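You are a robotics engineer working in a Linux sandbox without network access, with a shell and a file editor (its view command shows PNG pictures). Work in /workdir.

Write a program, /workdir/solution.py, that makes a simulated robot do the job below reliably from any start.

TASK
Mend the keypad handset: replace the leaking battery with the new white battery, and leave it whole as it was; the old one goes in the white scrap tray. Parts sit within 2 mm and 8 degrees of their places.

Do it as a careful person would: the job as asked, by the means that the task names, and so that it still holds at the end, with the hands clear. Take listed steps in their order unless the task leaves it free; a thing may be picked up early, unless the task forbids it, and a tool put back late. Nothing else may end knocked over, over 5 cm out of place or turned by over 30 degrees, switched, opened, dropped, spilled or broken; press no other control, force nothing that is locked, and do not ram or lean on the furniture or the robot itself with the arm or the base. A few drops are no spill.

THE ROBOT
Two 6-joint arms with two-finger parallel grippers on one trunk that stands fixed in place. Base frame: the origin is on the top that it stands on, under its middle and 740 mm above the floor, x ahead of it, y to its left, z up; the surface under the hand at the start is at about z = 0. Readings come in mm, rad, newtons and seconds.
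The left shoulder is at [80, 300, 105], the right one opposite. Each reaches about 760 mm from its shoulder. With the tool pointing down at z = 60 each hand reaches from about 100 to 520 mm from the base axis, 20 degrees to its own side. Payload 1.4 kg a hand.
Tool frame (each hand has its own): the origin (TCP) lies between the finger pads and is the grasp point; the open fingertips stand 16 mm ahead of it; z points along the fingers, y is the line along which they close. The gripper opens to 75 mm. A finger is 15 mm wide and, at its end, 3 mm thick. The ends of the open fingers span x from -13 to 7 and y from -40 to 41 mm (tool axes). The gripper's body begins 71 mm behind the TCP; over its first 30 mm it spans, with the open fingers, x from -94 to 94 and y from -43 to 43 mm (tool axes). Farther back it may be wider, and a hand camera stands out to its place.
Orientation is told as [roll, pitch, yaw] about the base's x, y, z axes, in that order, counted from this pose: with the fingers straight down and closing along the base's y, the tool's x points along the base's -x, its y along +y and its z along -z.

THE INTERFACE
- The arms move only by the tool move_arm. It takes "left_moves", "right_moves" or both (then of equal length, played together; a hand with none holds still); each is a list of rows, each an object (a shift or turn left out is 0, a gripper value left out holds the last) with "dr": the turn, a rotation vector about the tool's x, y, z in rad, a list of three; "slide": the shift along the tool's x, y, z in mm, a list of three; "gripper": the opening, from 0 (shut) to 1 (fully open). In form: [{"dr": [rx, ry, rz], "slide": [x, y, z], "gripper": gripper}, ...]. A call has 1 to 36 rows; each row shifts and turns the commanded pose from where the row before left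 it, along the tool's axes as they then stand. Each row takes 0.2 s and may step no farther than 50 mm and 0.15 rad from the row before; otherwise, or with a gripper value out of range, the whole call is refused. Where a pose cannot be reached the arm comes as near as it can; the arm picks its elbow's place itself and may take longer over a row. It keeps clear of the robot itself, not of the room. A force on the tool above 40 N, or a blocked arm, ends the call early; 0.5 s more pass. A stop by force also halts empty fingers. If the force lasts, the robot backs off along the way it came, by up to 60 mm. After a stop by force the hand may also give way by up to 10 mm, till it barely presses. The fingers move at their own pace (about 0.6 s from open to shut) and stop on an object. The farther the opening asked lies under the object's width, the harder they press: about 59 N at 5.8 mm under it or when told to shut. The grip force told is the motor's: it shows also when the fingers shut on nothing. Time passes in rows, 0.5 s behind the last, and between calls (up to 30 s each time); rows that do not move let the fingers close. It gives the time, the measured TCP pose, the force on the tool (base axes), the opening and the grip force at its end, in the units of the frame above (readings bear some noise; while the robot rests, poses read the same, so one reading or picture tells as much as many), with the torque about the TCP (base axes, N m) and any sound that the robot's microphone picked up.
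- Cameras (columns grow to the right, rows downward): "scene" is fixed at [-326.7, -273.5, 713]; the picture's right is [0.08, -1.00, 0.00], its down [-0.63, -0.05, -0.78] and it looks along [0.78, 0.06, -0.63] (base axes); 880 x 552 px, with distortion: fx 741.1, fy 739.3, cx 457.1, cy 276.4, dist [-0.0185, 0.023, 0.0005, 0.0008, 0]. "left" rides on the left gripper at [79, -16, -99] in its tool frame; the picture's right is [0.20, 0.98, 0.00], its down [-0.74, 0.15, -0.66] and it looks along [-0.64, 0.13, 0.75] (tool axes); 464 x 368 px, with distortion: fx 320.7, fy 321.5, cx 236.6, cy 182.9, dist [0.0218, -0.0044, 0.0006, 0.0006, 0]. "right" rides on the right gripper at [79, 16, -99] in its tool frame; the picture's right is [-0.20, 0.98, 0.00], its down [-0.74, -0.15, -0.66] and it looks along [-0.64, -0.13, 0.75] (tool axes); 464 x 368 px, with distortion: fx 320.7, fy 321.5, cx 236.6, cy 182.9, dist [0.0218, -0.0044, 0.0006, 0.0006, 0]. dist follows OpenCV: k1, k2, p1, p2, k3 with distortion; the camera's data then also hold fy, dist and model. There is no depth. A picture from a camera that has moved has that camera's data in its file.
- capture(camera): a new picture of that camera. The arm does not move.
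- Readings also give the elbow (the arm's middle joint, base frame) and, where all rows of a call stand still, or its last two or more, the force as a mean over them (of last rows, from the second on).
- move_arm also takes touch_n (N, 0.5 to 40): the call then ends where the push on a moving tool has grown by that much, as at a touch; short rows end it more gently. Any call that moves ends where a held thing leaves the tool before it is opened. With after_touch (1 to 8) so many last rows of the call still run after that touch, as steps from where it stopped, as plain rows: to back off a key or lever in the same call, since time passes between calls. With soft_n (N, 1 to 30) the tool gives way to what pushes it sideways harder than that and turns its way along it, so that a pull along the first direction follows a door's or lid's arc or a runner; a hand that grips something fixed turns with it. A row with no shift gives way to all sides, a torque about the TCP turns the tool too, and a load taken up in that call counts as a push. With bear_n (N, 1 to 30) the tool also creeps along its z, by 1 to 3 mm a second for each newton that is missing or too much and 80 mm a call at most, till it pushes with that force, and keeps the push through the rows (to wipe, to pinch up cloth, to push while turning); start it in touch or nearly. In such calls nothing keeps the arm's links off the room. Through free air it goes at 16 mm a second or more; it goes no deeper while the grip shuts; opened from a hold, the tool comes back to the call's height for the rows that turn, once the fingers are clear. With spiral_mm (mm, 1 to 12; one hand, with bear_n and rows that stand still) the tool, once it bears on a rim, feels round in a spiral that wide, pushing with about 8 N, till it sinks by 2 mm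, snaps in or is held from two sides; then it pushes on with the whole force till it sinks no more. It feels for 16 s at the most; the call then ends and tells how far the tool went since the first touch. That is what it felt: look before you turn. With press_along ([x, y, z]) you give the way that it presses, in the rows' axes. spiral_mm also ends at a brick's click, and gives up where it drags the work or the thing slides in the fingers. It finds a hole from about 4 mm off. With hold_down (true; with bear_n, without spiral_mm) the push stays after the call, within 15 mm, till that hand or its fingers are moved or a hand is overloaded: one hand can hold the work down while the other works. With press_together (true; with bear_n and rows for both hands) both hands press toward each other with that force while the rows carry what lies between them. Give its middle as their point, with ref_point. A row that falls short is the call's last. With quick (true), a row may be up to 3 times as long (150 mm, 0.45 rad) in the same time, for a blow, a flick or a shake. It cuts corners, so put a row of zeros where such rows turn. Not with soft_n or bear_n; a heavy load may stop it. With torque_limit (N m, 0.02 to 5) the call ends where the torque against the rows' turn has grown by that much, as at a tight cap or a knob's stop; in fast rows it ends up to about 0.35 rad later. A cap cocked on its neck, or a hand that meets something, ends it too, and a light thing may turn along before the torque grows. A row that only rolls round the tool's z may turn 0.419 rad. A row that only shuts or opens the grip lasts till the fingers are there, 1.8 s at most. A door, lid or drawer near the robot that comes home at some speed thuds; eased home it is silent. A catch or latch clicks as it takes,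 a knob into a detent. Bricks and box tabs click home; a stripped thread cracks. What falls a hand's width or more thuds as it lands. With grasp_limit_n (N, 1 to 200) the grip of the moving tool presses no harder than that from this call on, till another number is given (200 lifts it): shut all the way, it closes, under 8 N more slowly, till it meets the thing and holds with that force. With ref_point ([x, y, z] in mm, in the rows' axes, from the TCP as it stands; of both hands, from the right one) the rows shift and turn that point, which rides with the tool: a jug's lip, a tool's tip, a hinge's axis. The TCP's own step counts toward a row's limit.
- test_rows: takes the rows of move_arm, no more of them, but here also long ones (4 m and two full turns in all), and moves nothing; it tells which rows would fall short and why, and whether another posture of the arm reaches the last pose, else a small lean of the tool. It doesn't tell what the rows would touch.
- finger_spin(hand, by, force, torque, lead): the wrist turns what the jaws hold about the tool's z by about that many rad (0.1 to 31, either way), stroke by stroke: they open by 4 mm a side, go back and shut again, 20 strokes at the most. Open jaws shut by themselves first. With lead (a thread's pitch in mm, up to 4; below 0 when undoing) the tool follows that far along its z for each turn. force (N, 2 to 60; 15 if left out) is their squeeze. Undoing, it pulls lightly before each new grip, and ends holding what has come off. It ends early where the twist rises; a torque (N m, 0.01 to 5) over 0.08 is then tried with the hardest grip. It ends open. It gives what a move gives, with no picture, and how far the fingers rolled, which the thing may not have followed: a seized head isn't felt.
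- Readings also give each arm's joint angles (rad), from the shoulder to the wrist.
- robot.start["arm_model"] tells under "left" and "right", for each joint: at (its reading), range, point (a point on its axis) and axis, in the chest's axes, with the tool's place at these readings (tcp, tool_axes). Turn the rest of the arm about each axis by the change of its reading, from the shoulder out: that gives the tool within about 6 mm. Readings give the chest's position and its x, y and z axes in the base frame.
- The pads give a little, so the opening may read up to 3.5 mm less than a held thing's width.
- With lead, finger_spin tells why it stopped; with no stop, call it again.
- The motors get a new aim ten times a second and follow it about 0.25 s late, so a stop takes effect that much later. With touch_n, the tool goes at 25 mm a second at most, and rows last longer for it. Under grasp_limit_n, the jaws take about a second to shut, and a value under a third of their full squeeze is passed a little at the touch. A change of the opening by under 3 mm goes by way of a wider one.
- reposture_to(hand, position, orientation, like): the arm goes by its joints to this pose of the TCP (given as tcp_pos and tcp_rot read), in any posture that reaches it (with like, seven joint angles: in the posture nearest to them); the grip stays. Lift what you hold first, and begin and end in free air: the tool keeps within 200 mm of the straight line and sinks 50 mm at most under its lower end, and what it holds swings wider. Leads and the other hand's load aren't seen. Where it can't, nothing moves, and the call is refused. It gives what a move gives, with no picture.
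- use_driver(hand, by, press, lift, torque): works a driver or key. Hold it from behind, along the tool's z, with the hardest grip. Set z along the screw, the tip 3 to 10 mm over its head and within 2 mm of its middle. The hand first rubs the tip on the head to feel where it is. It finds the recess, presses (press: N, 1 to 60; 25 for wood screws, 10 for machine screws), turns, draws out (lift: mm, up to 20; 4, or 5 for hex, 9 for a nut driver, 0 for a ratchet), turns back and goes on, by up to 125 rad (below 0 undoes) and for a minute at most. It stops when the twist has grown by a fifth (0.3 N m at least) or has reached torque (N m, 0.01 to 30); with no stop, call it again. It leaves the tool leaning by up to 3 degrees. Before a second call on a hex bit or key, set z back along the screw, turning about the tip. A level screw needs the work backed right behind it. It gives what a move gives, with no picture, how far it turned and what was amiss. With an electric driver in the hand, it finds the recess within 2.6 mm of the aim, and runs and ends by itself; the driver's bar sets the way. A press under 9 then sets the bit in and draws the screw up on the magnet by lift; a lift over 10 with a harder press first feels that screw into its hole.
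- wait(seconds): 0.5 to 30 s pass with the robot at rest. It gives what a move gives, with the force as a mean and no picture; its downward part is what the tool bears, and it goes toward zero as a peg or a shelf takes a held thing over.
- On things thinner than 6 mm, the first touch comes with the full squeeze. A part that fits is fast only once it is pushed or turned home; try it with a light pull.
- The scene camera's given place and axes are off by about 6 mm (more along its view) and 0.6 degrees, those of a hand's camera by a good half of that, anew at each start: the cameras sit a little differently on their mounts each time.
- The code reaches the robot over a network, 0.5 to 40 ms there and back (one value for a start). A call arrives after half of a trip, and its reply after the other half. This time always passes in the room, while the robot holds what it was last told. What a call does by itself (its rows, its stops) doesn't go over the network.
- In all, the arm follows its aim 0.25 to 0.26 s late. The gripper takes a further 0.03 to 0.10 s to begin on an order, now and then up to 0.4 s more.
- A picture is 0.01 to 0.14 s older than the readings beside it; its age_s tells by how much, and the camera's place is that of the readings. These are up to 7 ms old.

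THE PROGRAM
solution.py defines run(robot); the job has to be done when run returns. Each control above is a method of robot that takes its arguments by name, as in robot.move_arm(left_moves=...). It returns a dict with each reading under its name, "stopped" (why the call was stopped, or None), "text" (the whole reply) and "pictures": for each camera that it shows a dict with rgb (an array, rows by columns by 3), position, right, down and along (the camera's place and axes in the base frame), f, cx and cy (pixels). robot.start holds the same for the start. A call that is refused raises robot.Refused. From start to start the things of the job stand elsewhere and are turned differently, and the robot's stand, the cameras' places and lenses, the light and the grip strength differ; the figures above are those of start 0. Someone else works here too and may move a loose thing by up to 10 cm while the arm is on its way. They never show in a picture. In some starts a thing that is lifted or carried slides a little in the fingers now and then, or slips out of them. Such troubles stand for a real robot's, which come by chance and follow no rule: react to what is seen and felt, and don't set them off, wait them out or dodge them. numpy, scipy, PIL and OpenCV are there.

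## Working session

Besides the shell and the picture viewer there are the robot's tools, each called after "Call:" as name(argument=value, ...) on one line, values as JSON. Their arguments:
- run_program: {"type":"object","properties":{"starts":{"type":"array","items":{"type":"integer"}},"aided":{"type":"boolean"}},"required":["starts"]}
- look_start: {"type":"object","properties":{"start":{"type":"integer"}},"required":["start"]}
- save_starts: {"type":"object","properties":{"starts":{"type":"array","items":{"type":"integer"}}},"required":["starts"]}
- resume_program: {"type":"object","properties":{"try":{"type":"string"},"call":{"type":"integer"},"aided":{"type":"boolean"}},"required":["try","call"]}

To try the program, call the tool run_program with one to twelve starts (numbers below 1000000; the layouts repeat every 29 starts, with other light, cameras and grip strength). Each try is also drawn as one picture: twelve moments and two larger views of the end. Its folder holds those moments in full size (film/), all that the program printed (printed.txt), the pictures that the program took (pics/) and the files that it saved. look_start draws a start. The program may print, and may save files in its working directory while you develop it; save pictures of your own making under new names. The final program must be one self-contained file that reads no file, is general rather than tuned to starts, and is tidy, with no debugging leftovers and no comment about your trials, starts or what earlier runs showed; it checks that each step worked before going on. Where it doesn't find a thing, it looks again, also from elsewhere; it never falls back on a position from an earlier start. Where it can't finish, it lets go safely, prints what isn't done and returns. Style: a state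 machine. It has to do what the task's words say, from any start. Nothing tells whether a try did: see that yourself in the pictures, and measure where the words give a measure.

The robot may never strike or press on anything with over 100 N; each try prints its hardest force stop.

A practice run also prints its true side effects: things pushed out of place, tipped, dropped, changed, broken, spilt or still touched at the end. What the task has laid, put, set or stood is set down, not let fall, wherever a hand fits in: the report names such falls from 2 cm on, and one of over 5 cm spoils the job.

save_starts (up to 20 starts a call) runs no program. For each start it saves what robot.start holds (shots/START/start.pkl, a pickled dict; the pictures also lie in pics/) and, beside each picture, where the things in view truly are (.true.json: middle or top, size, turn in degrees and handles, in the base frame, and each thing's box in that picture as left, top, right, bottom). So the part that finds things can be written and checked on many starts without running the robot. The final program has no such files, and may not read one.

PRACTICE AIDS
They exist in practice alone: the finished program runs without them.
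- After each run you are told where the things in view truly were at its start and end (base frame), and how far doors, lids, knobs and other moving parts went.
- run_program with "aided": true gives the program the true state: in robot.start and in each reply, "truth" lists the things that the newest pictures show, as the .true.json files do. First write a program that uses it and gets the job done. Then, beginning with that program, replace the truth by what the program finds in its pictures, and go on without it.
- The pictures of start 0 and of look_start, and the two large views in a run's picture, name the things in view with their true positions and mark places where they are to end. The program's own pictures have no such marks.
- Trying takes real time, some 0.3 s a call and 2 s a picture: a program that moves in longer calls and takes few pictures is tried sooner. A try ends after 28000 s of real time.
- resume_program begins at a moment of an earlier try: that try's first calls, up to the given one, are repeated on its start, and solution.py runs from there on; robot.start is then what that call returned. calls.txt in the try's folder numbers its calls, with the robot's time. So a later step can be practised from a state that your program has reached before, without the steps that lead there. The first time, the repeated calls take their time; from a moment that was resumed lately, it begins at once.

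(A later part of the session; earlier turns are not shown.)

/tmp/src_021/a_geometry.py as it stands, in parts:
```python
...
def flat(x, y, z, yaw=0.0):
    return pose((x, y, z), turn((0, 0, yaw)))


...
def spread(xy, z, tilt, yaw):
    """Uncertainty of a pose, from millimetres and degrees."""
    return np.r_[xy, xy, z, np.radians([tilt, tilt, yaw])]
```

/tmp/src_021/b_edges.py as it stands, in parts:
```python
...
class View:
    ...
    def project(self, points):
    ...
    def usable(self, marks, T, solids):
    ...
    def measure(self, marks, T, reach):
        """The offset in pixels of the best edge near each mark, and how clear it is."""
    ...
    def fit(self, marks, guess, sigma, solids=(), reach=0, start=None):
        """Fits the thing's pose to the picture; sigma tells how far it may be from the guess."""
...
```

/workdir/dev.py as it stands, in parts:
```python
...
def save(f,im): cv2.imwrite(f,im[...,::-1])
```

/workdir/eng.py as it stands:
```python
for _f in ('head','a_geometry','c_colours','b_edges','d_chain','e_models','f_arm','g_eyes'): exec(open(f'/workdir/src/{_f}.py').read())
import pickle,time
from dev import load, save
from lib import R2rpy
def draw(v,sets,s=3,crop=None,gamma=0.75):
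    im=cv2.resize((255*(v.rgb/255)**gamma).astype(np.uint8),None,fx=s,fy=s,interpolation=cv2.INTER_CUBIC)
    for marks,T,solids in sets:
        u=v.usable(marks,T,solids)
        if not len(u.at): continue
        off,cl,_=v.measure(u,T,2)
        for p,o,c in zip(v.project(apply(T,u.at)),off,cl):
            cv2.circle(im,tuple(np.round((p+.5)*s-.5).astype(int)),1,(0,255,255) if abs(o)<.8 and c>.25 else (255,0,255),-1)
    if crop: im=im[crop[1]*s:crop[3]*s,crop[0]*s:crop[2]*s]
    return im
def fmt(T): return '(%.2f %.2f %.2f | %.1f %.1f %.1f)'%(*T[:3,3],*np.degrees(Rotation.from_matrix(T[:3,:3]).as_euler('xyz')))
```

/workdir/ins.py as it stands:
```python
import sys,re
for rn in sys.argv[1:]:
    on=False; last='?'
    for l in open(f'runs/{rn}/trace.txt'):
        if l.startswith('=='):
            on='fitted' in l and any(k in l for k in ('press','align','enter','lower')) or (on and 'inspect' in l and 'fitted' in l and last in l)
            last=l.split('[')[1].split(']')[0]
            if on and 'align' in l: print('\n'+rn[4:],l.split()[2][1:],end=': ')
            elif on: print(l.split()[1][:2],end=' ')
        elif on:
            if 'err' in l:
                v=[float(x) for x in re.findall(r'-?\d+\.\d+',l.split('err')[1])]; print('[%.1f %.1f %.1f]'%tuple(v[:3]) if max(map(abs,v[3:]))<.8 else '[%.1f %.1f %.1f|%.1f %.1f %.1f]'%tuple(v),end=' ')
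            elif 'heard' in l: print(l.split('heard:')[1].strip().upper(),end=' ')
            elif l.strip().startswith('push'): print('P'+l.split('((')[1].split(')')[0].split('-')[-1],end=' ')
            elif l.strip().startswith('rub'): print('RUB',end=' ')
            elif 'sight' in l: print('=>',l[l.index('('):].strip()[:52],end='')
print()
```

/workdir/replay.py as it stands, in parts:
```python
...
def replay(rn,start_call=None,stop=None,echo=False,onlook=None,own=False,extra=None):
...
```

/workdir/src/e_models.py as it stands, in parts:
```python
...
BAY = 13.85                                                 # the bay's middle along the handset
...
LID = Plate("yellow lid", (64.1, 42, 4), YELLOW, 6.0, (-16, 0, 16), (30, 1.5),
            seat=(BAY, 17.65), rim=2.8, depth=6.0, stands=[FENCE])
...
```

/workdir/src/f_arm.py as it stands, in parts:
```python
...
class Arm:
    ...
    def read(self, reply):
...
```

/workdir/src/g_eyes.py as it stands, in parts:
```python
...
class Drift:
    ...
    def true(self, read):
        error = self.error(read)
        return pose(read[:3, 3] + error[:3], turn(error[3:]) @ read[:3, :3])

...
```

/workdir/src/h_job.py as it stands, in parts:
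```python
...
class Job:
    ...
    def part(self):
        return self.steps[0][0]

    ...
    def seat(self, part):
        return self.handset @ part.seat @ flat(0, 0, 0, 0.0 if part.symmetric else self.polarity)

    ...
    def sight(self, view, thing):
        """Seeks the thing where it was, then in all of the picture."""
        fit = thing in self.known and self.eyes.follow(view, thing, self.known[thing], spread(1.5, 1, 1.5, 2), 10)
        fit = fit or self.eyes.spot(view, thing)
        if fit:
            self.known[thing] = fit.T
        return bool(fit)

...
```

```bash
cd /workdir && cat src/b_edges.py; cat replay.py; python ins.py 025_start7 025_start1 025_start11; for r in runs/025_*; do echo $r $(grep -c UNPLACED $r/trace.txt) $(grep -c "sight.*False" $r/trace.txt) $(grep -c '== ' $r/trace.txt); done
```

```text
# ---------------------------------------------------------------- fitting outlines to pictures

STEP, DARK_LINE, LIGHT_LINE, GRID_LINE = range(4)
CELL, CELLS = 2.0, 281                             # the raster on which things are sought
RASTER = CELL * (np.mgrid[:CELLS, :CELLS].reshape(2, -1).T - CELLS // 2)
FAINT = np.array([0.045, 0.035, 0.06, 0.015])      # contrast that counts half, for each kind of mark


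class Marks:
    """Sample points on the edges and lines of a thing, in the thing's frame.

    Each has a direction, a kind and the colour found on its left. A point on the rim of a wall
    also has the way down that wall, so that it is used only where the wall does not confuse it.
    """

    FIELDS = ("at", "along", "kind", "colour", "wall", "width")

    def __init__(self, at, along, kind, colour, wall=0.0, width=0.0):
        self.at, self.along = np.asarray(at, float), np.asarray(along, float)
        for name, value in zip(self.FIELDS[2:], (kind, colour, wall, width)):
            setattr(self, name, np.broadcast_to(value, len(self.at)))

    def __add__(self, other):
        return Marks(*(np.concatenate([getattr(self, k), getattr(other, k)]) for k in self.FIELDS))

    def __getitem__(self, pick):
        return Marks(*(getattr(self, k)[pick] for k in self.FIELDS))

    def moved(self, T):
        return Marks(apply(T, self.at), self.along @ T[:3, :3].T, self.kind, self.colour, self.wall, self.width)


def joined(marks):
    marks = list(marks)
    return sum(marks[1:], marks[0])


def line(a, b, kind, colour, wall=0.0, width=0.0, pitch=2.0, margin=1.0):
    a, b = np.array(a, float), np.array(b, float)
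    length = np.linalg.norm(b - a)
    along = (b - a) / length
    s = np.linspace(margin, length - margin, max(1, int((length - 2 * margin) / pitch) + 1))
    return Marks(a + s[:, None] * along, np.tile(along, (len(s), 1)), kind, colour, wall, width)


def outline(x0, x1, y0, y1, z, colour, wall=0.0, corner=1.0, sides="ESWN"):
    """The straight stretches of a rectangle's rim: E is its end at x1, W at x0, N its side at y1."""
    ends = {"E": ((x1, y0), (x1, y1)), "N": ((x1, y1), (x0, y1)),
            "W": ((x0, y1), (x0, y0)), "S": ((x0, y0), (x1, y0))}
    return joined(line((*ends[k][0], z), (*ends[k][1], z), STEP, colour, wall, margin=corner) for k in sides)


def hidden(points, eye, solids):
    """Which points are screened from the eye by one of the solids, each (pose, low corner, high corner)."""
    out = np.zeros(len(points), bool)
    for T, low, high in solids:
        back = inv(T)
        p, ray = apply(back, points), apply(back, eye) - apply(back, points)
        ray = np.where(np.abs(ray) < 1e-9, 1e-9, ray)
        a, b = (np.array(low) - p) / ray, (np.array(high) - p) / ray
        enter, leave = np.minimum(a, b).max(1), np.maximum(a, b).min(1)
        out |= (leave > np.maximum(enter, 0.002)) & (enter < 1)
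    return out


class Fit:
    def __init__(self, T, share, seen):
        self.T, self.share, self.seen = T, share, seen


class View:
    """One picture with its lens and the pose of its camera."""

    def __init__(self, picture):
        self.rgb = picture["rgb"].astype(np.float32)
        self.height, self.width = self.rgb.shape[:2]
        self.f = np.array([picture["f"], picture.get("fy", picture["f"])])
        self.c = np.array([picture["cx"], picture["cy"]])
        self.dist = np.array(picture.get("dist", np.zeros(5)), float)
        u, _, v = np.linalg.svd(np.array([picture["right"], picture["down"], picture["along"]], float).T)
        self.T = pose(picture["position"], u @ v)
        self.blocked = np.zeros((self.height, self.width), np.uint8)
        self.colours = colour_maps(self.rgb)
        self.placed = False

    def project(self, points):
        X = apply(inv(self.T), points)
        x, y = (X[:, :2] / np.maximum(X[:, 2:], 1.0)).clip(-2, 2).T
        k1, k2, p1, p2, k3 = self.dist
        r2 = x * x + y * y
        k = 1 + r2 * (k1 + r2 * (k2 + r2 * k3))
        return np.c_[x * k + 2 * p1 * x * y + p2 * (r2 + 2 * x * x),
                     y * k + p1 * (r2 + 2 * y * y) + 2 * p2 * x * y] * self.f + self.c

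    def on_plane(self, pixels, z):
        K = np.array([[self.f[0], 0, self.c[0]], [0, self.f[1], self.c[1]], [0, 0, 1]])
        n = cv2.undistortPoints(np.asarray(pixels, float).reshape(-1, 1, 2), K, self.dist).reshape(-1, 2)
        rays = np.c_[n, np.ones(len(n))] @ self.T[:3, :3].T
        return self.T[:3, 3] + rays * ((z - self.T[2, 3]) / np.minimum(rays[:, 2], -1e-3))[:, None]

    def shows(self, points, border=3):
        uv = self.project(points)
        inside = ((uv > border) & (uv < np.array([self.width, self.height]) - 1 - border)).all(1)
        inside &= apply(inv(self.T), points)[:, 2] > 10
        column, row = np.rint(uv * inside[:, None]).astype(int).T
        return inside & (self.blocked[row, column] == 0)

    def block(self, points):
        """Leaves out what lies behind the body with these corners."""
        hull = cv2.convexHull(self.project(points).astype(np.int32))
        cv2.fillConvexPoly(self.blocked, hull, 1)
        cv2.polylines(self.blocked, [hull], True, 1, 5)

    def from_above(self, colours, z):
        """Colour maps as seen on a level plane over the board, and where they are known."""
        points = np.c_[RASTER, np.full(len(RASTER), z)]
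        known = self.shows(points) & (np.linalg.norm(points - self.T[:3, 3], axis=1) < 420)
        uv = self.project(points).reshape(CELLS, CELLS, 2)
        return {c: self.sample(self.colours[c], uv) for c in colours}, known.reshape(CELLS, CELLS)

    @staticmethod
    def sample(image, uv):
        uv = uv.astype(np.float32)
        return cv2.remap(image, uv[..., 0], uv[..., 1], cv2.INTER_LINEAR, borderMode=cv2.BORDER_REPLICATE)

    def colour_at(self, colour, points):
        return self.sample(self.colours[colour], self.project(points)[None])[0]

    def frames(self, marks, T):
        """Each mark's pixel, the unit vectors along it and to its outer side, and pixels per millimetre."""
        at, along = apply(T, marks.at), marks.along @ T[:3, :3].T
        uv = self.project(at)
        tangent = self.project(at + 0.1 * along) - uv
        tangent /= np.linalg.norm(tangent, axis=1, keepdims=True) + 1e-12
        normal = np.c_[-tangent[:, 1], tangent[:, 0]]
        scale = ((self.project(at + 0.1 * np.cross(along, T[:3, 2])) - uv) * normal).sum(1) * 10
        return uv, tangent, normal, np.abs(scale)

    def usable(self, marks, T, solids):
        at = apply(T, marks.at)
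        ok = self.shows(at) & ~hidden(at + 0.3 * T[:3, 2], self.T[:3, 3], solids)
        uv, _, normal, _ = self.frames(marks, T)
        wall = ((self.project(at - marks.wall[:, None] * T[:3, 2]) - uv) * normal).sum(1)
        rim = (wall < 0.6) | (wall > 3.5)
        foot = wall < -3.5
        return marks[ok & np.where(marks.wall < 0, foot, rim)]

    def profiles(self, marks, T, reach):
        """How much the picture looks like each mark at offsets across it, in half pixels."""
        uv, tangent, normal, scale = self.frames(marks, T)
        pad = 12
        offsets = np.arange(-2 * reach - pad, 2 * reach + pad + 1) * 0.5
        across = uv[:, None] + offsets[None, :, None] * normal[:, None]
        stretch = np.where(marks.kind == GRID_LINE, 1.5, 0.8)[:, None, None] * tangent[:, None]
        rgb = np.mean([self.sample(self.rgb, across + k * stretch) for k in (-2, -1, 0, 1, 2)], axis=0)
        rgb = gaussian_filter1d(rgb, 1.0, axis=1)
        count = len(offsets) - 2 * pad
        index = np.arange(count)[None] + pad
        rows = np.arange(len(uv))[:, None]
        step = np.linalg.norm(rgb[rows, index + 1] - rgb[rows, index - 1], axis=2) / 1.7
        level = rgb.max(2)
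        gap = np.clip(np.round(marks.width * scale + 3), 4, pad).astype(int)[:, None]
        left, middle, right = level[rows, index - gap], level[rows, index], level[rows, index + gap]
        bump = (left + right) / 2 - middle
        bump = np.where((marks.kind == LIGHT_LINE)[:, None], -bump, bump)
        plain = np.abs(left - right) < 2 * bump + 1
        raw = np.where((marks.kind == STEP)[:, None], step, bump) / (level.mean(1, keepdims=True) + 30)
        gate = np.ones_like(raw)
        for colour in np.unique(marks.colour):
            pick = marks.colour == colour
            gate[pick] = self.sample(self.colours[colour], across[pick])[:, pad - 5:pad - 5 + count]
        gate *= plain | (marks.kind == STEP)[:, None]
        strength = np.maximum(raw, 0)
        return raw, gate * strength / (strength + FAINT[marks.kind][:, None]), normal

    def gains(self, marks, T, normal):
        """Pixels that each mark moves across itself for each of the six ways the thing can move."""
        uv = self.project(apply(T, marks.at))
        columns = []
        for k, size in enumerate((0.05,) * 3 + (0.0005,) * 3):
            moved = self.project(apply(T @ unscrew(np.eye(6)[k] * size), marks.at))
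            columns.append(((moved - uv) * normal).sum(1) / size)
        return np.array(columns).T

    def measure(self, marks, T, reach):
        """The offset in pixels of the best edge near each mark, and how clear it is."""
        raw, score, normal = self.profiles(marks, T, reach)
        offsets = np.arange(-2 * reach, 2 * reach + 1) * 0.5
        peak = np.zeros(raw.shape, bool)
        peak[:, 1:-1] = (raw[:, 1:-1] >= raw[:, :-2]) & (raw[:, 1:-1] > raw[:, 2:])
        best = (peak * score * np.maximum(raw, 0) * np.exp(-0.5 * (offsets / (0.6 * reach)) ** 2)).argmax(1)
        best = best.clip(1, len(offsets) - 2)
        rows = np.arange(len(best))
        a, b, c = raw[rows, best - 1], raw[rows, best], raw[rows, best + 1]
        fine = (0.5 * (a - c) / np.minimum(a - 2 * b + c, -1e-9)).clip(-1, 1)
        return offsets[best] + 0.5 * fine, (peak * score)[rows, best], normal

    def agreement(self, marks, T, solids):
        """The share of the marks in view that lie on something like them."""
        use = self.usable(marks, T, solids) if len(marks.at) else marks
        if len(use.at) < 20:
            return 0.0
        offset, clear, _ = self.measure(use, T, 2)
        return float(np.mean((np.abs(offset) < 0.8) & (clear > 0.25)))

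    def search(self, marks, T, sigma, reach):
        """The pose, within about sigma of T, at which the most marks lie on something like them."""
        _, score, normal = self.profiles(marks, T, reach)
        gains = self.gains(marks, T, normal) * sigma * 2
        rows = np.arange(len(score))[:, None]
        dice = np.random.default_rng(0)
        mean, root = np.zeros(6), np.eye(6)
        for blur in (5.0, 4.0, 3.0, 2.5, 2.0, 1.5, 1.0):
            soft = np.pad(gaussian_filter1d(score, blur, axis=1), ((0, 0), (1, 1)))
            tries = mean + dice.standard_normal((700, 6)) @ root.T
            tries[0] = mean
            index = np.rint(gains @ tries.T + 2 * reach + 1).astype(int).clip(0, soft.shape[1] - 1)
            value = soft[rows, index].mean(0) - 0.002 * (tries ** 2).sum(1)
            elite = tries[np.argsort(-value)[:30]]
            mean = elite[:8].mean(0)
            root = np.linalg.cholesky((elite - mean).T @ (elite - mean) / len(elite) * 1.3 + 1e-6 * np.eye(6))
        return T @ unscrew(mean * sigma)

    def fit(self, marks, guess, sigma, solids=(), reach=0, start=None):
        """Fits the thing's pose to the picture; sigma tells how far it may be from the guess."""
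        T = guess if start is None else start
        use = self.usable(marks, T, solids)
        if len(use.at) < 20:
            return Fit(guess, 0.0, 0)
        if reach:
            T = self.search(use, T, sigma, reach)
        if reach > 10:
            T = self.search(use, T, sigma * 6 / reach, 8)
        share = 0.0
        for span, cut in ((4, 3.0), (3, 1.8), (2, 1.2), (2, 1.0)):
            use = self.usable(marks, T, solids)
            if len(use.at) < 20:
                return Fit(guess, 0.0, 0)
            offset, clear, normal = self.measure(use, T, span)
            gains = self.gains(use, T, normal)
            away = screw(inv(guess) @ T)
            change = np.zeros(6)
            for _ in range(4):
                rest = offset - gains @ change
                weight = 2.0 * clear ** 2 * np.maximum(0, 1 - (rest / cut) ** 2) ** 2
                change = np.linalg.solve((gains.T * weight) @ gains + np.diag(sigma ** -2.0),
                                         (gains.T * weight) @ offset - away / sigma ** 2)
            T = T @ unscrew(change)
            share = float(np.mean((np.abs(offset - gains @ change) < 0.8) & (clear > 0.25)))
        return Fit(T, share, len(use.at))
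# replays a try offline with the current sources; keeps views
import sys,pickle,build,os
from dev import save
def replay(rn,start_call=None,stop=None,echo=False,onlook=None,own=False,extra=None):
    log=pickle.load(open(f'/workdir/runs/{rn}/log.pkl','rb'))
    class Done(BaseException): pass
    class R:
        class Refused(Exception): pass
        def __init__(s): s.i=start_call or 0; s.start=log[0][2]
        def __getattr__(s,name):
            def call(**k):
                s.i+=1
                if s.i>=len(log) or (stop and s.i>stop) or log[s.i][0]!=name: raise Done
                return log[s.i][2]
            return call
    G={}; exec(build.dev(extra,(rn,start_call) if start_call else None),G)
    G['CTX'].update(keep=True,echo=True)
    if not echo: G['print']=lambda *a,**k: None
    if onlook: G['CTX']['onlook']=onlook
    try: G['run'](R())
    except Done: pass
    G['views']={k+(start_call or 0):v for k,v in G['CTX'].get('views',{}).items()}; G['job']=G['CTX']['job']
    exec(open('/workdir/eng.py').read().split('from lib import R2rpy')[1],G); G['save']=save
    G.pop('print',None) if 0 else None; return {k:v for k,v in G.items() if k not in ('print','__builtins__')}

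start7 new: [2.1 0.8 9.1|-0.1 1.3 -0.1] [-1.7 -1.4 5.8] [0.3 -0.2 9.8] en [-0.1 -0.3 3.8] lo P4 P0, 0, 1.5 in => (13.75 -0.28 13.77 | -0.0 -0.0 0.3) 0.98/100 0.97/10
start7 yellow: [0.1 -0.5 5.3] en [-0.4 -0.2 1.3] lo P0, 0, 1.5 in => (13.25 0.22 19.44 | -0.2 0.1 0.1) 1.00/100pr P10 SNAP P18 in => (13.37 -0.04 18.59 | -0.0 0.2 0.1) 1.00/100
start7 yellow: [1.7 -0.1 6.7|0.6 -0.9 0.1] [0.2 -0.9 4.5] en [0.7 -0.7 1.0] lo P0, 0, 1.5 in => (14.22 -0.57 18.88 | -0.3 -0.3 0.1) 1.00/100pr P10 SNAP P18 in => (14.30 -0.36 17.67 | -0.0 -0.0 0.2) 1.00/100 1.00/10
start7 green: [0.3 0.2 12.5] en [-0.1 0.4 6.3] lo P4 P0, 0, 1.5 in => (14.67 -0.18 19.69 | -0.0 -0.0 0.3) 1.00/195 0.95/19pr SNAP P10 in => (14.43 -0.23 19.64 | 0.0 0.0 0.3) 1.00/191 1.00/190
start1 new: [1.1 0.1 10.1] en [1.2 0.6 6.8] RUB [-1.1 -0.0 1.4] lo P0, 0, 1.5 in => (13.17 0.04 13.77 | -0.0 -0.0 0.1) 0.98/100 0.97/100
start1 yellow: [1.4 0.7 6.6] [0.0 -0.4 4.3] en [0.2 -0.3 1.5] lo P0, 0, 1.5 in => (13.70 -0.19 19.16 | -0.3 -0.2 0.1) 1.00/100pr P10 SNAP P18 in => (13.05 -0.14 18.57 | -0.1 0.2 0.1) 1.00/100
start1 yellow: [1.2 1.0 8.4] [0.4 0.4 6.3] en [-0.4 0.1 1.2] lo P0, 0, 1.5 in => (13.81 0.27 19.39 | -0.2 -0.0 0.2) 1.00/100pr P10 SNAP P18 in => (13.55 -0.09 18.60 | 0.0 0.2 0.2) 1.00/100
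start1 yellow: [0.8 -0.4 5.4] en [-0.1 -0.6 1.3] lo P0, 0, 1.5 in => (13.82 -0.36 18.97 | -0.3 -0.3 0.1) 1.00/100pr P10 SNAP P18 in => (14.20 -0.34 17.66 | -0.0 -0.0 0.2) 1.00/100 1.00/10
start1 green: [-0.8 -0.8 11.7] en [-0.2 -0.5 6.5] lo P4 P0, 0, 1.5 in => (14.67 -0.42 20.53 | 0.2 -0.4 0.1) 0.99/199 0.87/199pr SNAP P10 in => (14.58 -0.37 19.64 | -0.0 0.0 -0.0) 0.99/199 0.99/19
start11 new: [-0.3 -0.3 6.5] en [0.1 -0.2 4.0] lo P4 P0, 0, 1.5 in => (14.07 -0.71 13.77 | -0.0 -0.0 -0.2) 0.98/100 0.98/1
start11 yellow: [0.4 0.4 7.8] en [-0.1 -0.6 1.1] lo P0, 0, 1.5 in => (14.02 -0.17 18.89 | -0.4 -0.3 0.1) 1.00/100pr P10 SNAP P18 in => (14.23 0.13 17.66 | -0.0 -0.0 0.2) 1.00/100 1.00/100
start11 green: [1.7 -0.7 12.3] [-0.8 0.6 11.0] en [-1.2 0.4 10.4] RUB [-3.4 -0.2 9.1|0.0 1.6 -0.1] RUB [-6.0 -0.8 9.1|0.2 2.7 0.4] RUB [-7.1 -0.2 8.4|-0.0 2.9 -0.2] 
start11 green: [-7.4 -0.2 11.0|0.2 2.9 -0.0] [-0.8 -0.4 14.4] en [-2.0 -0.9 11.2] RUB [-3.8 -0.5 10.8|0.3 1.0 0.2] RUB [-5.6 -0.8 10.0|0.2 1.6 0.1] RUB [-6.9 -1.2 8.7|0.2 3.2 -0.1] 
start11 green: [-6.6 -0.9 10.1|-0.2 1.7 0.0] [-0.8 1.4 11.9] [0.7 -1.0 13.7] en [1.0 0.5 6.8] lo P4 P0, 0, 1.5 in => (14.13 0.26 20.67 | -0.2 -0.3 0.3) 0.99/199pr SNAP P10 in => (14.10 0.22 19.63 | 0.0 0.0 0.3) 1.00/199 1.00/199
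runs/025_start0 0 6 51
runs/025_start1 0 6 71
runs/025_start11 0 9 55
runs/025_start13 0 2 51
runs/025_start6 0 7 51
runs/025_start7 6 8 66
runs/025_start8 0 6 51
runs/025_start9 0 6 49
```

```bash
cd /workdir && for r in runs/025_* runs/023_* runs/024_*; do echo $r; awk '/^== /{on=($0~/yellow lid fitted/ && $0!~/grasp|lift|carry|unsnap/); if(on && $0~/press/) print "   press"} on&&/hs\(/{match($0,/hs\([^)]*\)/); h=substr($0,RSTART,RLENGTH)} on&&/sight yellow/{print "   ",h,$5,$6,$7,$9,$10,$11}' $r/trace.txt; done 2>&1 | grep -v "(-1[0-9][0-9]\." | head -90
```

```text
runs/025_start0
    hs(0.2 0.2 -0.0) (13.80 0.31 19.24 -0.1 0.0 0.1)
   press
    hs(0.2 0.2 -0.0) (14.36 0.06 17.66 -0.0 -0.0 0.1)
runs/025_start1
    hs(-0.4 -0.2 0.2) (13.70 -0.19 19.16 -0.3 -0.2 0.1)
   press
    hs(-0.4 -0.2 0.2) (13.05 -0.14 18.57 -0.1 0.2 0.1)
    hs(0.1 -0.2 0.1) (13.81 0.27 19.39 -0.2 -0.0 0.2)
   press
    hs(0.1 -0.2 0.1) (13.55 -0.09 18.60 0.0 0.2 0.2)
    hs(0.2 -0.2 0.1) (13.82 -0.36 18.97 -0.3 -0.3 0.1)
   press
    hs(0.2 -0.2 0.1) (14.20 -0.34 17.66 -0.0 -0.0 0.2)
runs/025_start11
    hs(0.3 0.2 -0.1) (14.02 -0.17 18.89 -0.4 -0.3 0.1)
   press
    hs(0.3 0.2 -0.1) (14.23 0.13 17.66 -0.0 -0.0 0.2)
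runs/025_start13
    hs(-0.4 0.3 -0.1) (13.32 0.64 18.88 -0.2 -0.1 0.4)
   press
    hs(-0.4 0.3 -0.1) (13.56 0.33 17.66 -0.0 -0.0 0.4)
runs/025_start6
    hs(0.1 -0.0 0.1) (13.92 -0.16 18.92 -0.3 -0.3 0.3)
   press
    hs(0.1 -0.0 0.1) (14.13 -0.19 17.66 -0.0 -0.0 0.3)
runs/025_start7
    hs(-0.1 0.1 0.1) (13.25 0.22 19.44 -0.2 0.1 0.1)
   press
    hs(-0.1 0.1 0.1) (13.37 -0.04 18.59 -0.0 0.2 0.1)
    hs(-0.1 0.1 0.1) (14.22 -0.57 18.88 -0.3 -0.3 0.1)
   press
    hs(-0.1 0.1 0.1) (14.30 -0.36 17.67 -0.0 -0.0 0.2)
runs/025_start8
    hs(0.3 0.3 -0.2) (14.30 0.05 18.89 -0.2 -0.1 0.2)
   press
    hs(0.3 0.3 -0.2) (14.23 0.11 17.66 -0.0 -0.0 0.2)
runs/025_start9
    hs(-0.4 -0.2 0.1) (13.05 -0.46 19.04 -0.4 -0.2 0.3)
   press
    hs(-0.4 -0.2 0.1) (13.65 -0.38 17.66 -0.0 -0.0 0.4)
runs/023_start13
    hs(0.0 0.1 0.1) (13.55 0.19 18.88 -0.1 -0.1 0.3)
   press
    hs(0.0 0.1 0.1) (13.48 0.13 19.00 -0.2 -0.0 0.3)
   press
    hs(0.0 0.1 0.1) (13.46 0.14 19.09 -0.1 -0.0 0.3)
   press
    hs(0.0 0.1 0.1) (13.63 -0.01 22.26 -0.4 -3.0 0.3)
    hs(-0.4 -0.2 0.1) (13.14 -0.30 18.88 -0.2 -0.1 0.4)
   press
    hs(-0.4 -0.2 0.1) (13.02 -0.35 19.12 -0.0 0.0 0.3)
   press
    hs(-0.4 -0.2 0.1) (13.08 -0.34 19.16 0.0 0.0 0.3)
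   press
    hs(-0.4 -0.2 0.1) (13.13 -0.35 19.15 -0.1 0.0 0.3)
    hs(0.4 -0.1 0.1) (14.36 -0.24 18.90 -0.1 -0.1 0.1)
   press
    hs(0.4 -0.1 0.1) (14.20 -0.22 19.12 -0.1 -0.0 0.1)
   press
    hs(0.4 -0.1 0.1) (14.19 -0.26 19.11 0.1 -0.0 0.0)
   press
    hs(0.4 -0.1 0.1) (14.12 -0.16 19.15 0.1 0.0 0.0)
    hs(-0.1 -0.2 0.2) (13.89 -0.16 18.92 -0.2 -0.1 0.3)
   press
    hs(-0.1 -0.2 0.2) (13.76 -0.24 19.10 -0.1 -0.0 0.2)
   press
    hs(-0.1 -0.2 0.2) (13.79 -0.19 19.16 0.1 0.0 0.3)
   press
    hs(-0.1 -0.2 0.2) (13.83 -0.21 19.12 -0.0 0.0 0.3)
    hs(-0.2 -0.2 0.1) (14.05 -0.27 18.92 -0.2 -0.1 0.1)
   press
    hs(-0.2 -0.2 0.1) (13.86 -0.40 17.66 -0.0 -0.0 0.0)
runs/023_start3
    hs(-0.1 -0.2 0.1) (14.23 -0.03 18.72 0.0 -0.2 0.3)
   press
    hs(-0.1 -0.2 0.1) (13.99 -0.21 17.65 -0.0 -0.0 0.1)
runs/023_start5
    hs(-0.3 -0.0 0.2) (13.67 0.37 18.81 -0.1 -0.1 0.1)
   press
    hs(-0.3 -0.0 0.2) (13.82 0.10 17.65 -0.0 -0.0 -0.2)
runs/023_start7
runs/024_start13
    hs(0.4 -0.1 0.2) (14.18 -0.18 17.66 -0.0 -0.0 0.4)
    hs(0.3 -0.1 0.4) (14.10 -0.21 18.85 -0.1 -0.1 0.5)
    hs(0.3 0.3 -0.1) (14.16 -0.02 18.74 -0.1 -0.2 0.3)
    hs(-0.3 -0.2 0.2) (13.65 0.05 18.91 -0.1 -0.1 -0.0)
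    hs(-0.3 -0.0 0.2) (13.51 0.32 18.88 -0.2 -0.1 0.1)
    hs(0.3 0.1 0.4) (14.03 0.29 18.86 -0.2 -0.1 0.1)
    hs(-0.3 -0.3 0.2) (13.28 -0.42 18.81 -0.1 -0.1 0.3)
```

```bash
cd /workdir && grep -n -B3 -A3 UNPLACED runs/025_start7/trace.txt | grep -v "move miss" | cut -c1-200 | head -70
```

```text
120-  look#81 hand (139.02 -3.26 23.43 | 2.5 -0.3 -0.1) d12.6? hold (-0.47 0.07 5.30 | -0.7 -0.2 0.1) 0.88/66 err (-12.16 -2.84 18.72 | 1.8 -0.6 -0.1)
121-    sight scrap tray True (151.24 0.30 21.93 | 1.5 -0.2 -0.3) 0.98/141
123:  look#83 UNPLACED hand (157.79 1.07 40.09 | 2.0 -5.5 -0.5) d0.0? hold (0.93 -0.23 3.30 | -0.6 -0.9 0.0) 0.86/66 err (7.15 0.42 33.46 | 1.4 -6.3 -0.5)
124-    sight scrap tray True (151.58 1.72 20.17 | 3.2 1.6 0.1) 0.65/96
125-== set_down [leaking battery put in the scrap tray] call 83 t=89.0
127:  look#85 UNPLACED hand (150.69 3.30 11.20 | 1.4 -1.9 0.1) d0.0? hold (1.15 -0.12 3.30 | -0.9 -1.0 -0.6) 0.63/63 err (0.15 1.39 4.54 | 0.5 -2.9 -0.5)
128-    sight scrap tray True (150.59 1.28 18.46 | 2.6 1.9 0.3) 0.61/146
130:  look#87 UNPLACED hand (151.00 1.06 4.03 | 1.4 -0.8 -0.2) d0.0? hold (0.74 -0.04 3.30 | -1.2 -1.8 -0.6) 0.82/66 err (1.10 -0.34 -2.66 | 0.3 -2.6 -0.2)
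131-    sight scrap tray True (151.53 -1.25 18.34 | 1.5 2.2 -0.1) 0.57/145
132-    grip (46,)  (155.02 2.98 3.41 | 1.5 -1.5 -0.1) F [8.1 2.4 4.7] gap 46.2
133-== inspect [leaking battery put in the scrap tray] call 88 t=93.3
136:  look#91 UNPLACED hand (151.68 0.82 40.89 | 1.6 -5.1 -0.9) d0.0?
137-    sight leaking battery True (150.35 3.33 7.69 | 0.2 0.4 -0.2) 0.88/100 0.71/100
138-    sight scrap tray False (151.53 -1.25 18.34 | 1.5 2.2 -0.1) 0.49/144 0.44/142 0.33/129 0.33/129 0.34/130
--
147-  look#97 hand (158.41 4.54 5.85 | 1.3 -3.5 0.3) d9.9?
148-    sight leaking battery True (156.96 1.99 9.99 | 0.0 0.0 0.2) 0.49/100 0.46/100 0.58/100 0.90/100 0.92/100 0.90/100 0.91/100 0.92/100
150:  look#99 UNPLACED hand (156.86 1.22 11.48 | 0.9 -3.9 0.1) d0.0?
151-    sight leaking battery True (152.78 0.91 5.57 | -0.4 0.6 0.0) 0.43/100 0.54/100 0.58/60 0.58/60 0.58/60 0.59/58 0.63/59 0.60/58
153-  look#101 hand (156.43 0.37 14.40 | 0.7 -3.6 -0.4) d3.5?
--
174-  look#115 hand (166.25 3.18 37.50 | 1.9 -7.9 0.2) d1.6? hold (-6.79 0.07 3.83 | -1.6 5.1 -0.4) 0.66/73 err (7.42 4.43 30.36 | 0.3 -2.7 0.5)
175-== carry [leaking battery put in the scrap tray] call 115 t=120.8
177:  look#117 UNPLACED hand (138.58 0.96 38.71 | 1.7 -5.5 0.1) d0.0? hold (-6.79 -0.00 3.83 | -1.6 5.2 -0.4) 0.67/72 err (0.89 1.36 31.86 | 0.1 -0.4 0.3)
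178-    sight scrap tray True (136.20 4.54 20.25 | 0.2 0.6 0.9) 0.20/100 0.18/101 0.49/92 0.50/92 0.52/91 0.30/103 0.62/108 0.50/107
179-== set_down [leaking battery put in the scrap tray] call 117 t=122.4
```

```bash
cd /workdir && ls shots | head -5; ls shots/1 shots/1/pics 2>/dev/null | head; python - <<'E'
import json,glob
f=glob.glob('/workdir/shots/1/**/*scene*.true.json',recursive=True)[0]
print(open(f).read()[:1800])
E
grep -n "== " runs/025_start1/trace.txt | sed -n 28,62p
```

```text
0
1
10
11
12
shots/1:
pics
start.pkl

shots/1/pics:
000_left.json
000_left.png
000_left.true.json
000_right.json
000_right.png
{"time_s": 0.0, "things": [{"name": "new white battery", "centre": [220.0, -240.0, 19.0], "size": [53.0, 34.0, 6.0], "yaw": 0.0, "tilt": 0, "foot_top_z": [16.0, 22.0], "box": [433, 269, 439, 282]}, {"name": "green battery cover", "centre": [375.0, -160.0, 23.0], "size": [90.0, 50.0, 11.0], "yaw": 0.0, "tilt": 0, "foot_top_z": [17.0, 29.0], "box": [487, 294, 517, 330]}, {"name": "scrap", "top": [510.0, -160.0, 13.0], "size": [79.0, 109.0], "yaw": 0.0}, {"name": "red work board", "centre": [360.0, -180.0, 8.0], "size": [420.0, 320.0, 16.0], "yaw": 0.0, "tilt": 0, "foot_top_z": [0.0, 16.0], "box": [396, 239, 592, 408]}, {"name": "keypad handset", "centre": [360.0, -160.0, 19.0], "size": [120.0, 50.0, 20.0], "yaw": 0.0, "tilt": 0, "foot_top_z": [9.0, 29.0], "box": [481, 286, 516, 332]}, {"name": "white scrap tray", "centre": [510.0, -160.0, 19.0], "size": [85.0, 115.0, 20.0], "yaw": 0.0, "tilt": 0, "foot_top_z": [9.0, 29.0], "box": [493, 333, 556, 380]}, {"name": "battery change leaflet", "centre": [295.0, 110.0, 133.0], "size": [420.0, 193.0, 265.0], "yaw": 3.0, "tilt": 0, "foot_top_z": [0.0, 265.0], "box": [513, 125, 678, 337]}]}
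170:== lower [new battery fitted] call 113 t=128.2
173:== inspect [new battery fitted] call 115 t=130.9
178:== inspect [yellow lid fitted] call 118 t=132.6
182:== grasp [yellow lid fitted] call 120 t=135.6
194:== lift [yellow lid fitted] call 128 t=142.9
197:== carry [yellow lid fitted] call 130 t=144.7
202:== align [yellow lid fitted] call 134 t=149.5
207:== enter [yellow lid fitted] call 138 t=152.2
210:== lower [yellow lid fitted] call 140 t=153.6
213:== inspect [yellow lid fitted] call 142 t=156.3
218:== press [yellow lid fitted] call 145 t=158.6
225:== inspect [yellow lid fitted] call 150 t=164.2
230:== grasp [yellow lid fitted] call 153 t=165.9
242:== unsnap [yellow lid fitted] call 161 t=172.8
248:== lift [yellow lid fitted] call 165 t=176.9
251:== carry [yellow lid fitted] call 167 t=177.7
254:== align [yellow lid fitted] call 169 t=179.1
259:== enter [yellow lid fitted] call 173 t=181.9
262:== lower [yellow lid fitted] call 175 t=183.3
265:== inspect [yellow lid fitted] call 177 t=186.4
270:== press [yellow lid fitted] call 180 t=188.7
277:== inspect [yellow lid fitted] call 185 t=194.8
282:== grasp [yellow lid fitted] call 188 t=196.6
291:== unsnap [yellow lid fitted] call 194 t=201.7
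297:== lift [yellow lid fitted] call 198 t=205.7
300:== carry [yellow lid fitted] call 200 t=206.5
303:== align [yellow lid fitted] call 202 t=207.8
306:== enter [yellow lid fitted] call 204 t=209.2
309:== lower [yellow lid fitted] call 206 t=210.6
312:== inspect [yellow lid fitted] call 208 t=213.3
317:== press [yellow lid fitted] call 211 t=215.0
324:== inspect [yellow lid fitted] call 216 t=220.8
329:== inspect [green cover fitted] call 219 t=223.1
333:== grasp [green cover fitted] call 221 t=225.2
342:== lift [green cover fitted] call 227 t=230.2
```

```bash
cd /workdir && sed -n 213,242p runs/025_start1/trace.txt | cut -c1-200; cat eng.py dev.py | head -60; cat > t20.py <<'E'
from replay import replay
import numpy as np, cv2
ims=[]
for rn,sc,stop in (('025_start1',150,152),('025_start1',216,218),('025_start1',185,187)):
    G=replay(rn,sc,stop); globals().update(G)
    j=G['job']; v=list(G['views'].values())[-1]
    f=v.fit(LID.marks,j.seat(LID),spread(1.5,1,1.5,2),reach=10)
    print(rn,sc,fmt(f.T),f.share,fmt(v.T))
    for T in (f.T,j.seat(LID)@flat(.2,0,0)):
        use=v.usable(LID.marks,T,()); off,cl,n=v.measure(use,T,3)
        for nm,p in (('E',(use.kind==0)&(use.at[:,0]>31)),('W',(use.kind==0)&(use.at[:,0]<-31)),('N',(use.kind==0)&(use.at[:,1]>20)),('S',(use.kind==0)&(use.at[:,1]<-20)),('r-',(use.kind==1)&(use.at[:,0]<-5)),('r0',(use.kind==1)&(abs(use.at[:,0])<5)),('r+',(use.kind==1)&(use.at[:,0]>5))):
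            print('  %s %d %.2f'%(nm,p.sum(),np.median(off[p]) if p.any() else 0),end='')
        print()
    uv=v.project([[BAY,0,17]])[0].astype(int)
    ims.append(cv2.resize(v.rgb[uv[1]-70:uv[1]+70,uv[0]-75:uv[0]+75],None,fx=3.5,fy=3.5,interpolation=cv2.INTER_CUBIC))
from PIL import Image
Image.fromarray(np.hstack(ims).clip(0,255).astype(np.uint8)).save('v/a.png')
E
python t20.py
```

```text
== inspect [yellow lid fitted] call 142 t=156.3
    move miss [-0.61 -0.22 -1.47] [-0.11  0.1   0.  ] F [-0.3 -0.6 -1.9] gap 54.1
    move miss [1.36 1.08 2.93] [ 0.37 -0.7  -0.23] F [-1.1 -1.4 -1.1] gap 74.8
  look#145 hand (15.05 0.09 45.29 | 0.5 -0.6 -0.3) d1.1
    sight yellow lid True (13.70 -0.19 19.16 | -0.3 -0.2 0.1) 1.00/100
== press [yellow lid fitted] call 145 t=158.6
    grip (0,) {'grasp_limit_n': 200} (15.25 0.22 45.59 | 0.6 -0.6 -0.3) F [-0.9 -0.1 -1. ] gap 0.0
    move miss [-0.82 -0.54 -0.66] [-0.11  0.03 -0.02] F [-2.5 -1.3  0.8] gap 0.0
    move miss [-0.67 -0.23  0.92] [ 0.24  0.31 -0.18] F [-2.2 -0.2  2.1] gap 0.0
    push ((0, 0, -10),) {'rows': 3} (13.59 -1.65 18.77 | 0.1 0.1 -0.5) F [1.9 1.6 7.3] gap 0.0
      >> None heard: snap
    push ((0, 0, -18),) {'rows': 3} (13.38 -1.49 17.19 | -0.1 0.1 -0.5) F [ 2.   0.9 11.3] gap 0.0
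== inspect [yellow lid fitted] call 150 t=164.2
    move miss [-2.1  -0.85 -1.92] [-0.08  0.67 -0.12] F [ 0.2 -0.6 -3.1] gap 0.0
    move miss [-0.45 -0.6   1.22] [0.02 0.   0.27] F [-3.4 -1.3 -1.4] gap 74.9
  look#153 hand (13.19 -0.58 42.29 | -0.0 -0.0 0.3) d1.0
    sight yellow lid True (13.05 -0.14 18.57 | -0.1 0.2 0.1) 1.00/100
== grasp [yellow lid fitted] call 153 t=165.9
    move miss [0.77 0.21 1.58] [ 0.19 -0.43 -0.13] F [-0.1 -0.4  1.3] gap 55.9
  look#155 hand (13.61 -0.20 24.85 | 0.1 -0.2 0.1) d0.8
    sight yellow lid True (13.51 -0.16 17.66 | -0.0 -0.0 0.1) 1.00/116 1.00/116
    move miss [-0.21 -0.59 -1.27] [-0.05  0.17 -0.12] F [ 1.3 -0.2  1.6] gap 55.9
  look#157 hand (13.27 -0.32 20.37 | -0.1 0.2 0.1) d0.4
    sight yellow lid True (13.54 -0.14 17.66 | -0.0 -0.0 0.2) 1.00/116 1.00/116
    move miss [-0.48  0.04  0.23] [-0.09  0.15  0.09] F [-1.1 -1.   1.2] gap 55.9
  look#159 hand (12.99 -0.49 11.78 | -0.1 0.2 0.2) d0.4
    sight yellow lid True (13.55 -0.19 17.66 | -0.0 -0.0 0.2) 0.97/116 0.97/116
    grip (0,) {'grasp_limit_n': 200} (13.17 -0.99 11.78 | -0.1 0.4 0.0) F [-0.1  0.7  0.3] gap 40.8
  look#161 hand (13.21 -0.32 11.21 | -0.1 0.2 0.1) d0.9
== unsnap [yellow lid fitted] call 161 t=172.8
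for _f in ('head','a_geometry','c_colours','b_edges','d_chain','e_models','f_arm','g_eyes'): exec(open(f'/workdir/src/{_f}.py').read())
import pickle,time
from dev import load, save
from lib import R2rpy
def draw(v,sets,s=3,crop=None,gamma=0.75):
    im=cv2.resize((255*(v.rgb/255)**gamma).astype(np.uint8),None,fx=s,fy=s,interpolation=cv2.INTER_CUBIC)
    for marks,T,solids in sets:
        u=v.usable(marks,T,solids)
        if not len(u.at): continue
        off,cl,_=v.measure(u,T,2)
        for p,o,c in zip(v.project(apply(T,u.at)),off,cl):
            cv2.circle(im,tuple(np.round((p+.5)*s-.5).astype(int)),1,(0,255,255) if abs(o)<.8 and c>.25 else (255,0,255),-1)
    if crop: im=im[crop[1]*s:crop[3]*s,crop[0]*s:crop[2]*s]
    return im
def fmt(T): return '(%.2f %.2f %.2f | %.1f %.1f %.1f)'%(*T[:3,3],*np.degrees(Rotation.from_matrix(T[:3,:3]).as_euler('xyz')))
import pickle, numpy as np, cv2
from vis0 import *
from lib import rpy2R, R2rpy
np.set_printoptions(precision=3,suppress=True,linewidth=200)
def load(run):
    out=[];last=None
    for tag,r in pickle.load(open(f'runs/{run}/log.pkl','rb')):
        if 'right_tcp_pos' in r: last=r
        elif 'right' in r['pictures']:
            out.append(dict(pic=r['pictures']['right'],p=np.array(last['right_tcp_pos']),R=rpy2R(last['right_tcp_rot']),gap=last['right_finger_gap'],truth=r.get('truth'),q=last['right_joint angles']))
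    return out
def rectify(pic,pose,z,x0,x1,y0,y1,s=5,gain=1.0,ticks=10):
    X,Y=np.meshgrid(np.arange(x0,x1,1/s),np.arange(y1,y0,-1/s))
    uv=proj(pic,np.c_[X.ravel(),Y.ravel(),np.full(X.size,z)],pose).reshape(*X.shape,2).astype(np.float32)
    im=cv2.remap(pic['rgb'],uv[...,0],uv[...,1],cv2.INTER_CUBIC)
    im=(255*np.clip(im/255.,0,1)**(1/gain)).astype(np.uint8)
    if ticks:
      for x in range(int(np.ceil(x0/ticks))*ticks,int(x1),ticks):
        for y in range(int(np.ceil(y0/ticks))*ticks,int(y1),ticks):
            cv2.circle(im,(int(round((x-x0)*s)),int(round((y1-y)*s))),1,(0,255,255),-1)
        cv2.putText(im,str(x),(int((x-x0)*s)-10,10),0,0.33,(255,255,255))
      for y in range(int(np.ceil(y0/ticks))*ticks,int(y1),ticks): cv2.putText(im,str(y),(0,int((y1-y)*s)+3),0,0.33,(255,255,255))
    return im
def save(f,im): cv2.imwrite(f,im[...,::-1])Traceback (most recent call last):
  File "/workdir/t20.py", line 6, in <module>
    j=G['job']; v=list(G['views'].values())[-1]
                  ~~~~~~~~~~~~~~~~~~~~~~~~~^^^^
IndexError: list index out of range
```

```bash
cd /workdir && sed -i "s/150,152/150,153/; s/216,218/216,219/; s/185,187/185,188/" t20.py && python t20.py
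```

```text
025_start1 150 (13.19 -0.15 18.33 | -0.2 0.0 0.1) 1.0 (-70.85 16.19 160.82 | 139.1 0.1 78.7)
  E 16 0.04  W 0 0.00  N 27 0.07  S 27 0.04  r- 10 0.07  r0 10 0.01  r+ 10 -0.19
  E 16 0.05  W 0 0.00  N 27 0.02  S 27 0.49  r- 10 -0.33  r0 10 -0.27  r+ 10 -0.30
025_start1 216 (13.78 -0.27 18.33 | -0.2 0.0 0.1) 1.0 (-70.76 16.96 161.43 | 139.0 0.2 78.4)
  E 16 0.02  W 0 0.00  N 27 0.08  S 27 0.00  r- 10 0.08  r0 10 -0.01  r+ 10 -0.14
  E 16 0.09  W 0 0.00  N 27 -0.28  S 27 0.81  r- 10 -0.24  r0 10 -0.14  r+ 10 -0.15
025_start1 185 (13.73 -0.11 18.29 | -0.2 0.1 0.2) 1.0 (-70.03 16.64 161.96 | 138.9 -0.2 78.6)
  E 16 0.07  W 0 0.00  N 27 0.06  S 27 0.03  r- 10 0.07  r0 10 -0.05  r+ 10 -0.22
  E 16 0.04  W 0 0.00  N 27 0.01  S 27 0.44  r- 10 -0.26  r0 10 -0.24  r+ 10 -0.33
```

View /workdir/v/a.png

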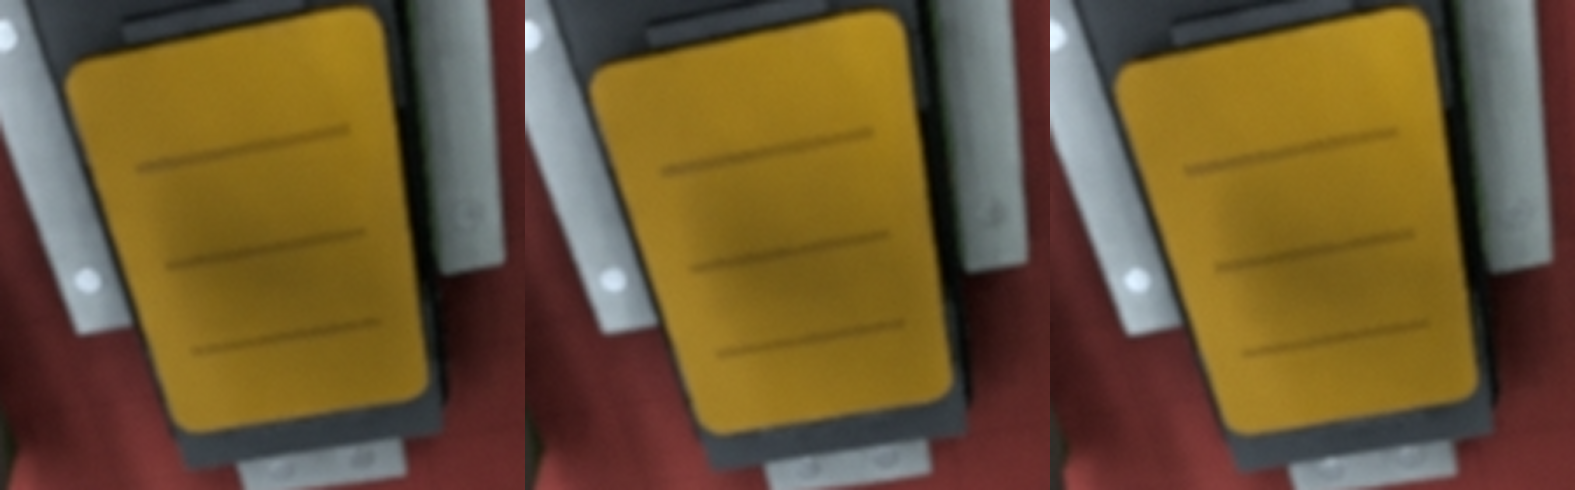

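```bash
cd /workdir && cat > t21.py <<'E'
import sys,re,pickle
from replay import replay
import numpy as np
for rn in sys.argv[1:]:
    L=open(f'runs/{rn}/trace.txt').read().split('\n')
    st=[l for l in L if l.startswith('==')]
    out={'lid':[], 'cover':[]}
    for k,l in enumerate(st[:-1]):
        m=re.match(r'== inspect \[\w+ (lid|cover) (set aside|fitted)\] call (\d+)',l)
        if not m: continue
        prev=st[k-1].split()[1]; nxt=int(st[k+1].split('call ')[1].split()[0])
        if not((m[2]=='set aside' and prev in('survey','inspect')) or (m[2]=='fitted' and prev in('lower','press'))): continue
        G=replay(rn,int(m[3]),nxt); 
        if not G['views']: continue
        j=G['job']; v=list(G['views'].values())[0]; part=G[m[1].upper()]
        T=G['HERE']@j.known[part]
        for _ in range(2): T=v.fit(part.marks,T,G['spread'](2,3,1.5,2),reach=4).T
        out[m[1]].append('%s %.2f'%(prev[:2],T[2,3]))
    print(rn,out,flush=True)
E
(python t21.py 025_start0 025_start1 025_start11 025_start13 > o1.txt &  python t21.py 025_start6 025_start7 025_start8 025_start9 > o2.txt; wait); cat o1.txt o2.txt
```

```text
025_start0 {'lid': ['in 18.23', 'lo 19.47', 'pr 18.22'], 'cover': ['su 19.49', 'lo 20.56', 'pr 19.37']}
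025_start1 {'lid': ['in 18.58', 'lo 19.46', 'pr 18.51', 'lo 19.76', 'pr 18.46', 'lo 19.24', 'pr 18.48'], 'cover': ['su 19.56', 'lo 20.60', 'pr 19.51']}
025_start11 {'lid': ['in 18.30', 'lo 19.12', 'pr 18.45'], 'cover': ['su 19.32', 'lo 20.73', 'pr 19.39']}
025_start13 {'lid': ['in 17.93', 'lo 19.11', 'pr 17.97'], 'cover': ['su 19.45', 'lo 20.58', 'pr 19.46']}
025_start6 {'lid': ['in 18.51', 'lo 19.15', 'pr 18.35'], 'cover': ['su 19.86', 'lo 20.73', 'pr 19.44']}
025_start7 {'lid': ['in 18.38', 'lo 19.72', 'pr 18.45', 'lo 19.06', 'pr 18.42'], 'cover': ['su 19.32', 'lo 20.50', 'pr 19.31']}
025_start8 {'lid': ['in 17.96', 'lo 19.07', 'pr 17.87'], 'cover': ['su 19.47', 'lo 20.59', 'pr 19.46']}
025_start9 {'lid': ['in 18.63', 'lo 19.33', 'pr 18.47'], 'cover': ['su 19.33', 'lo 19.36']}
```

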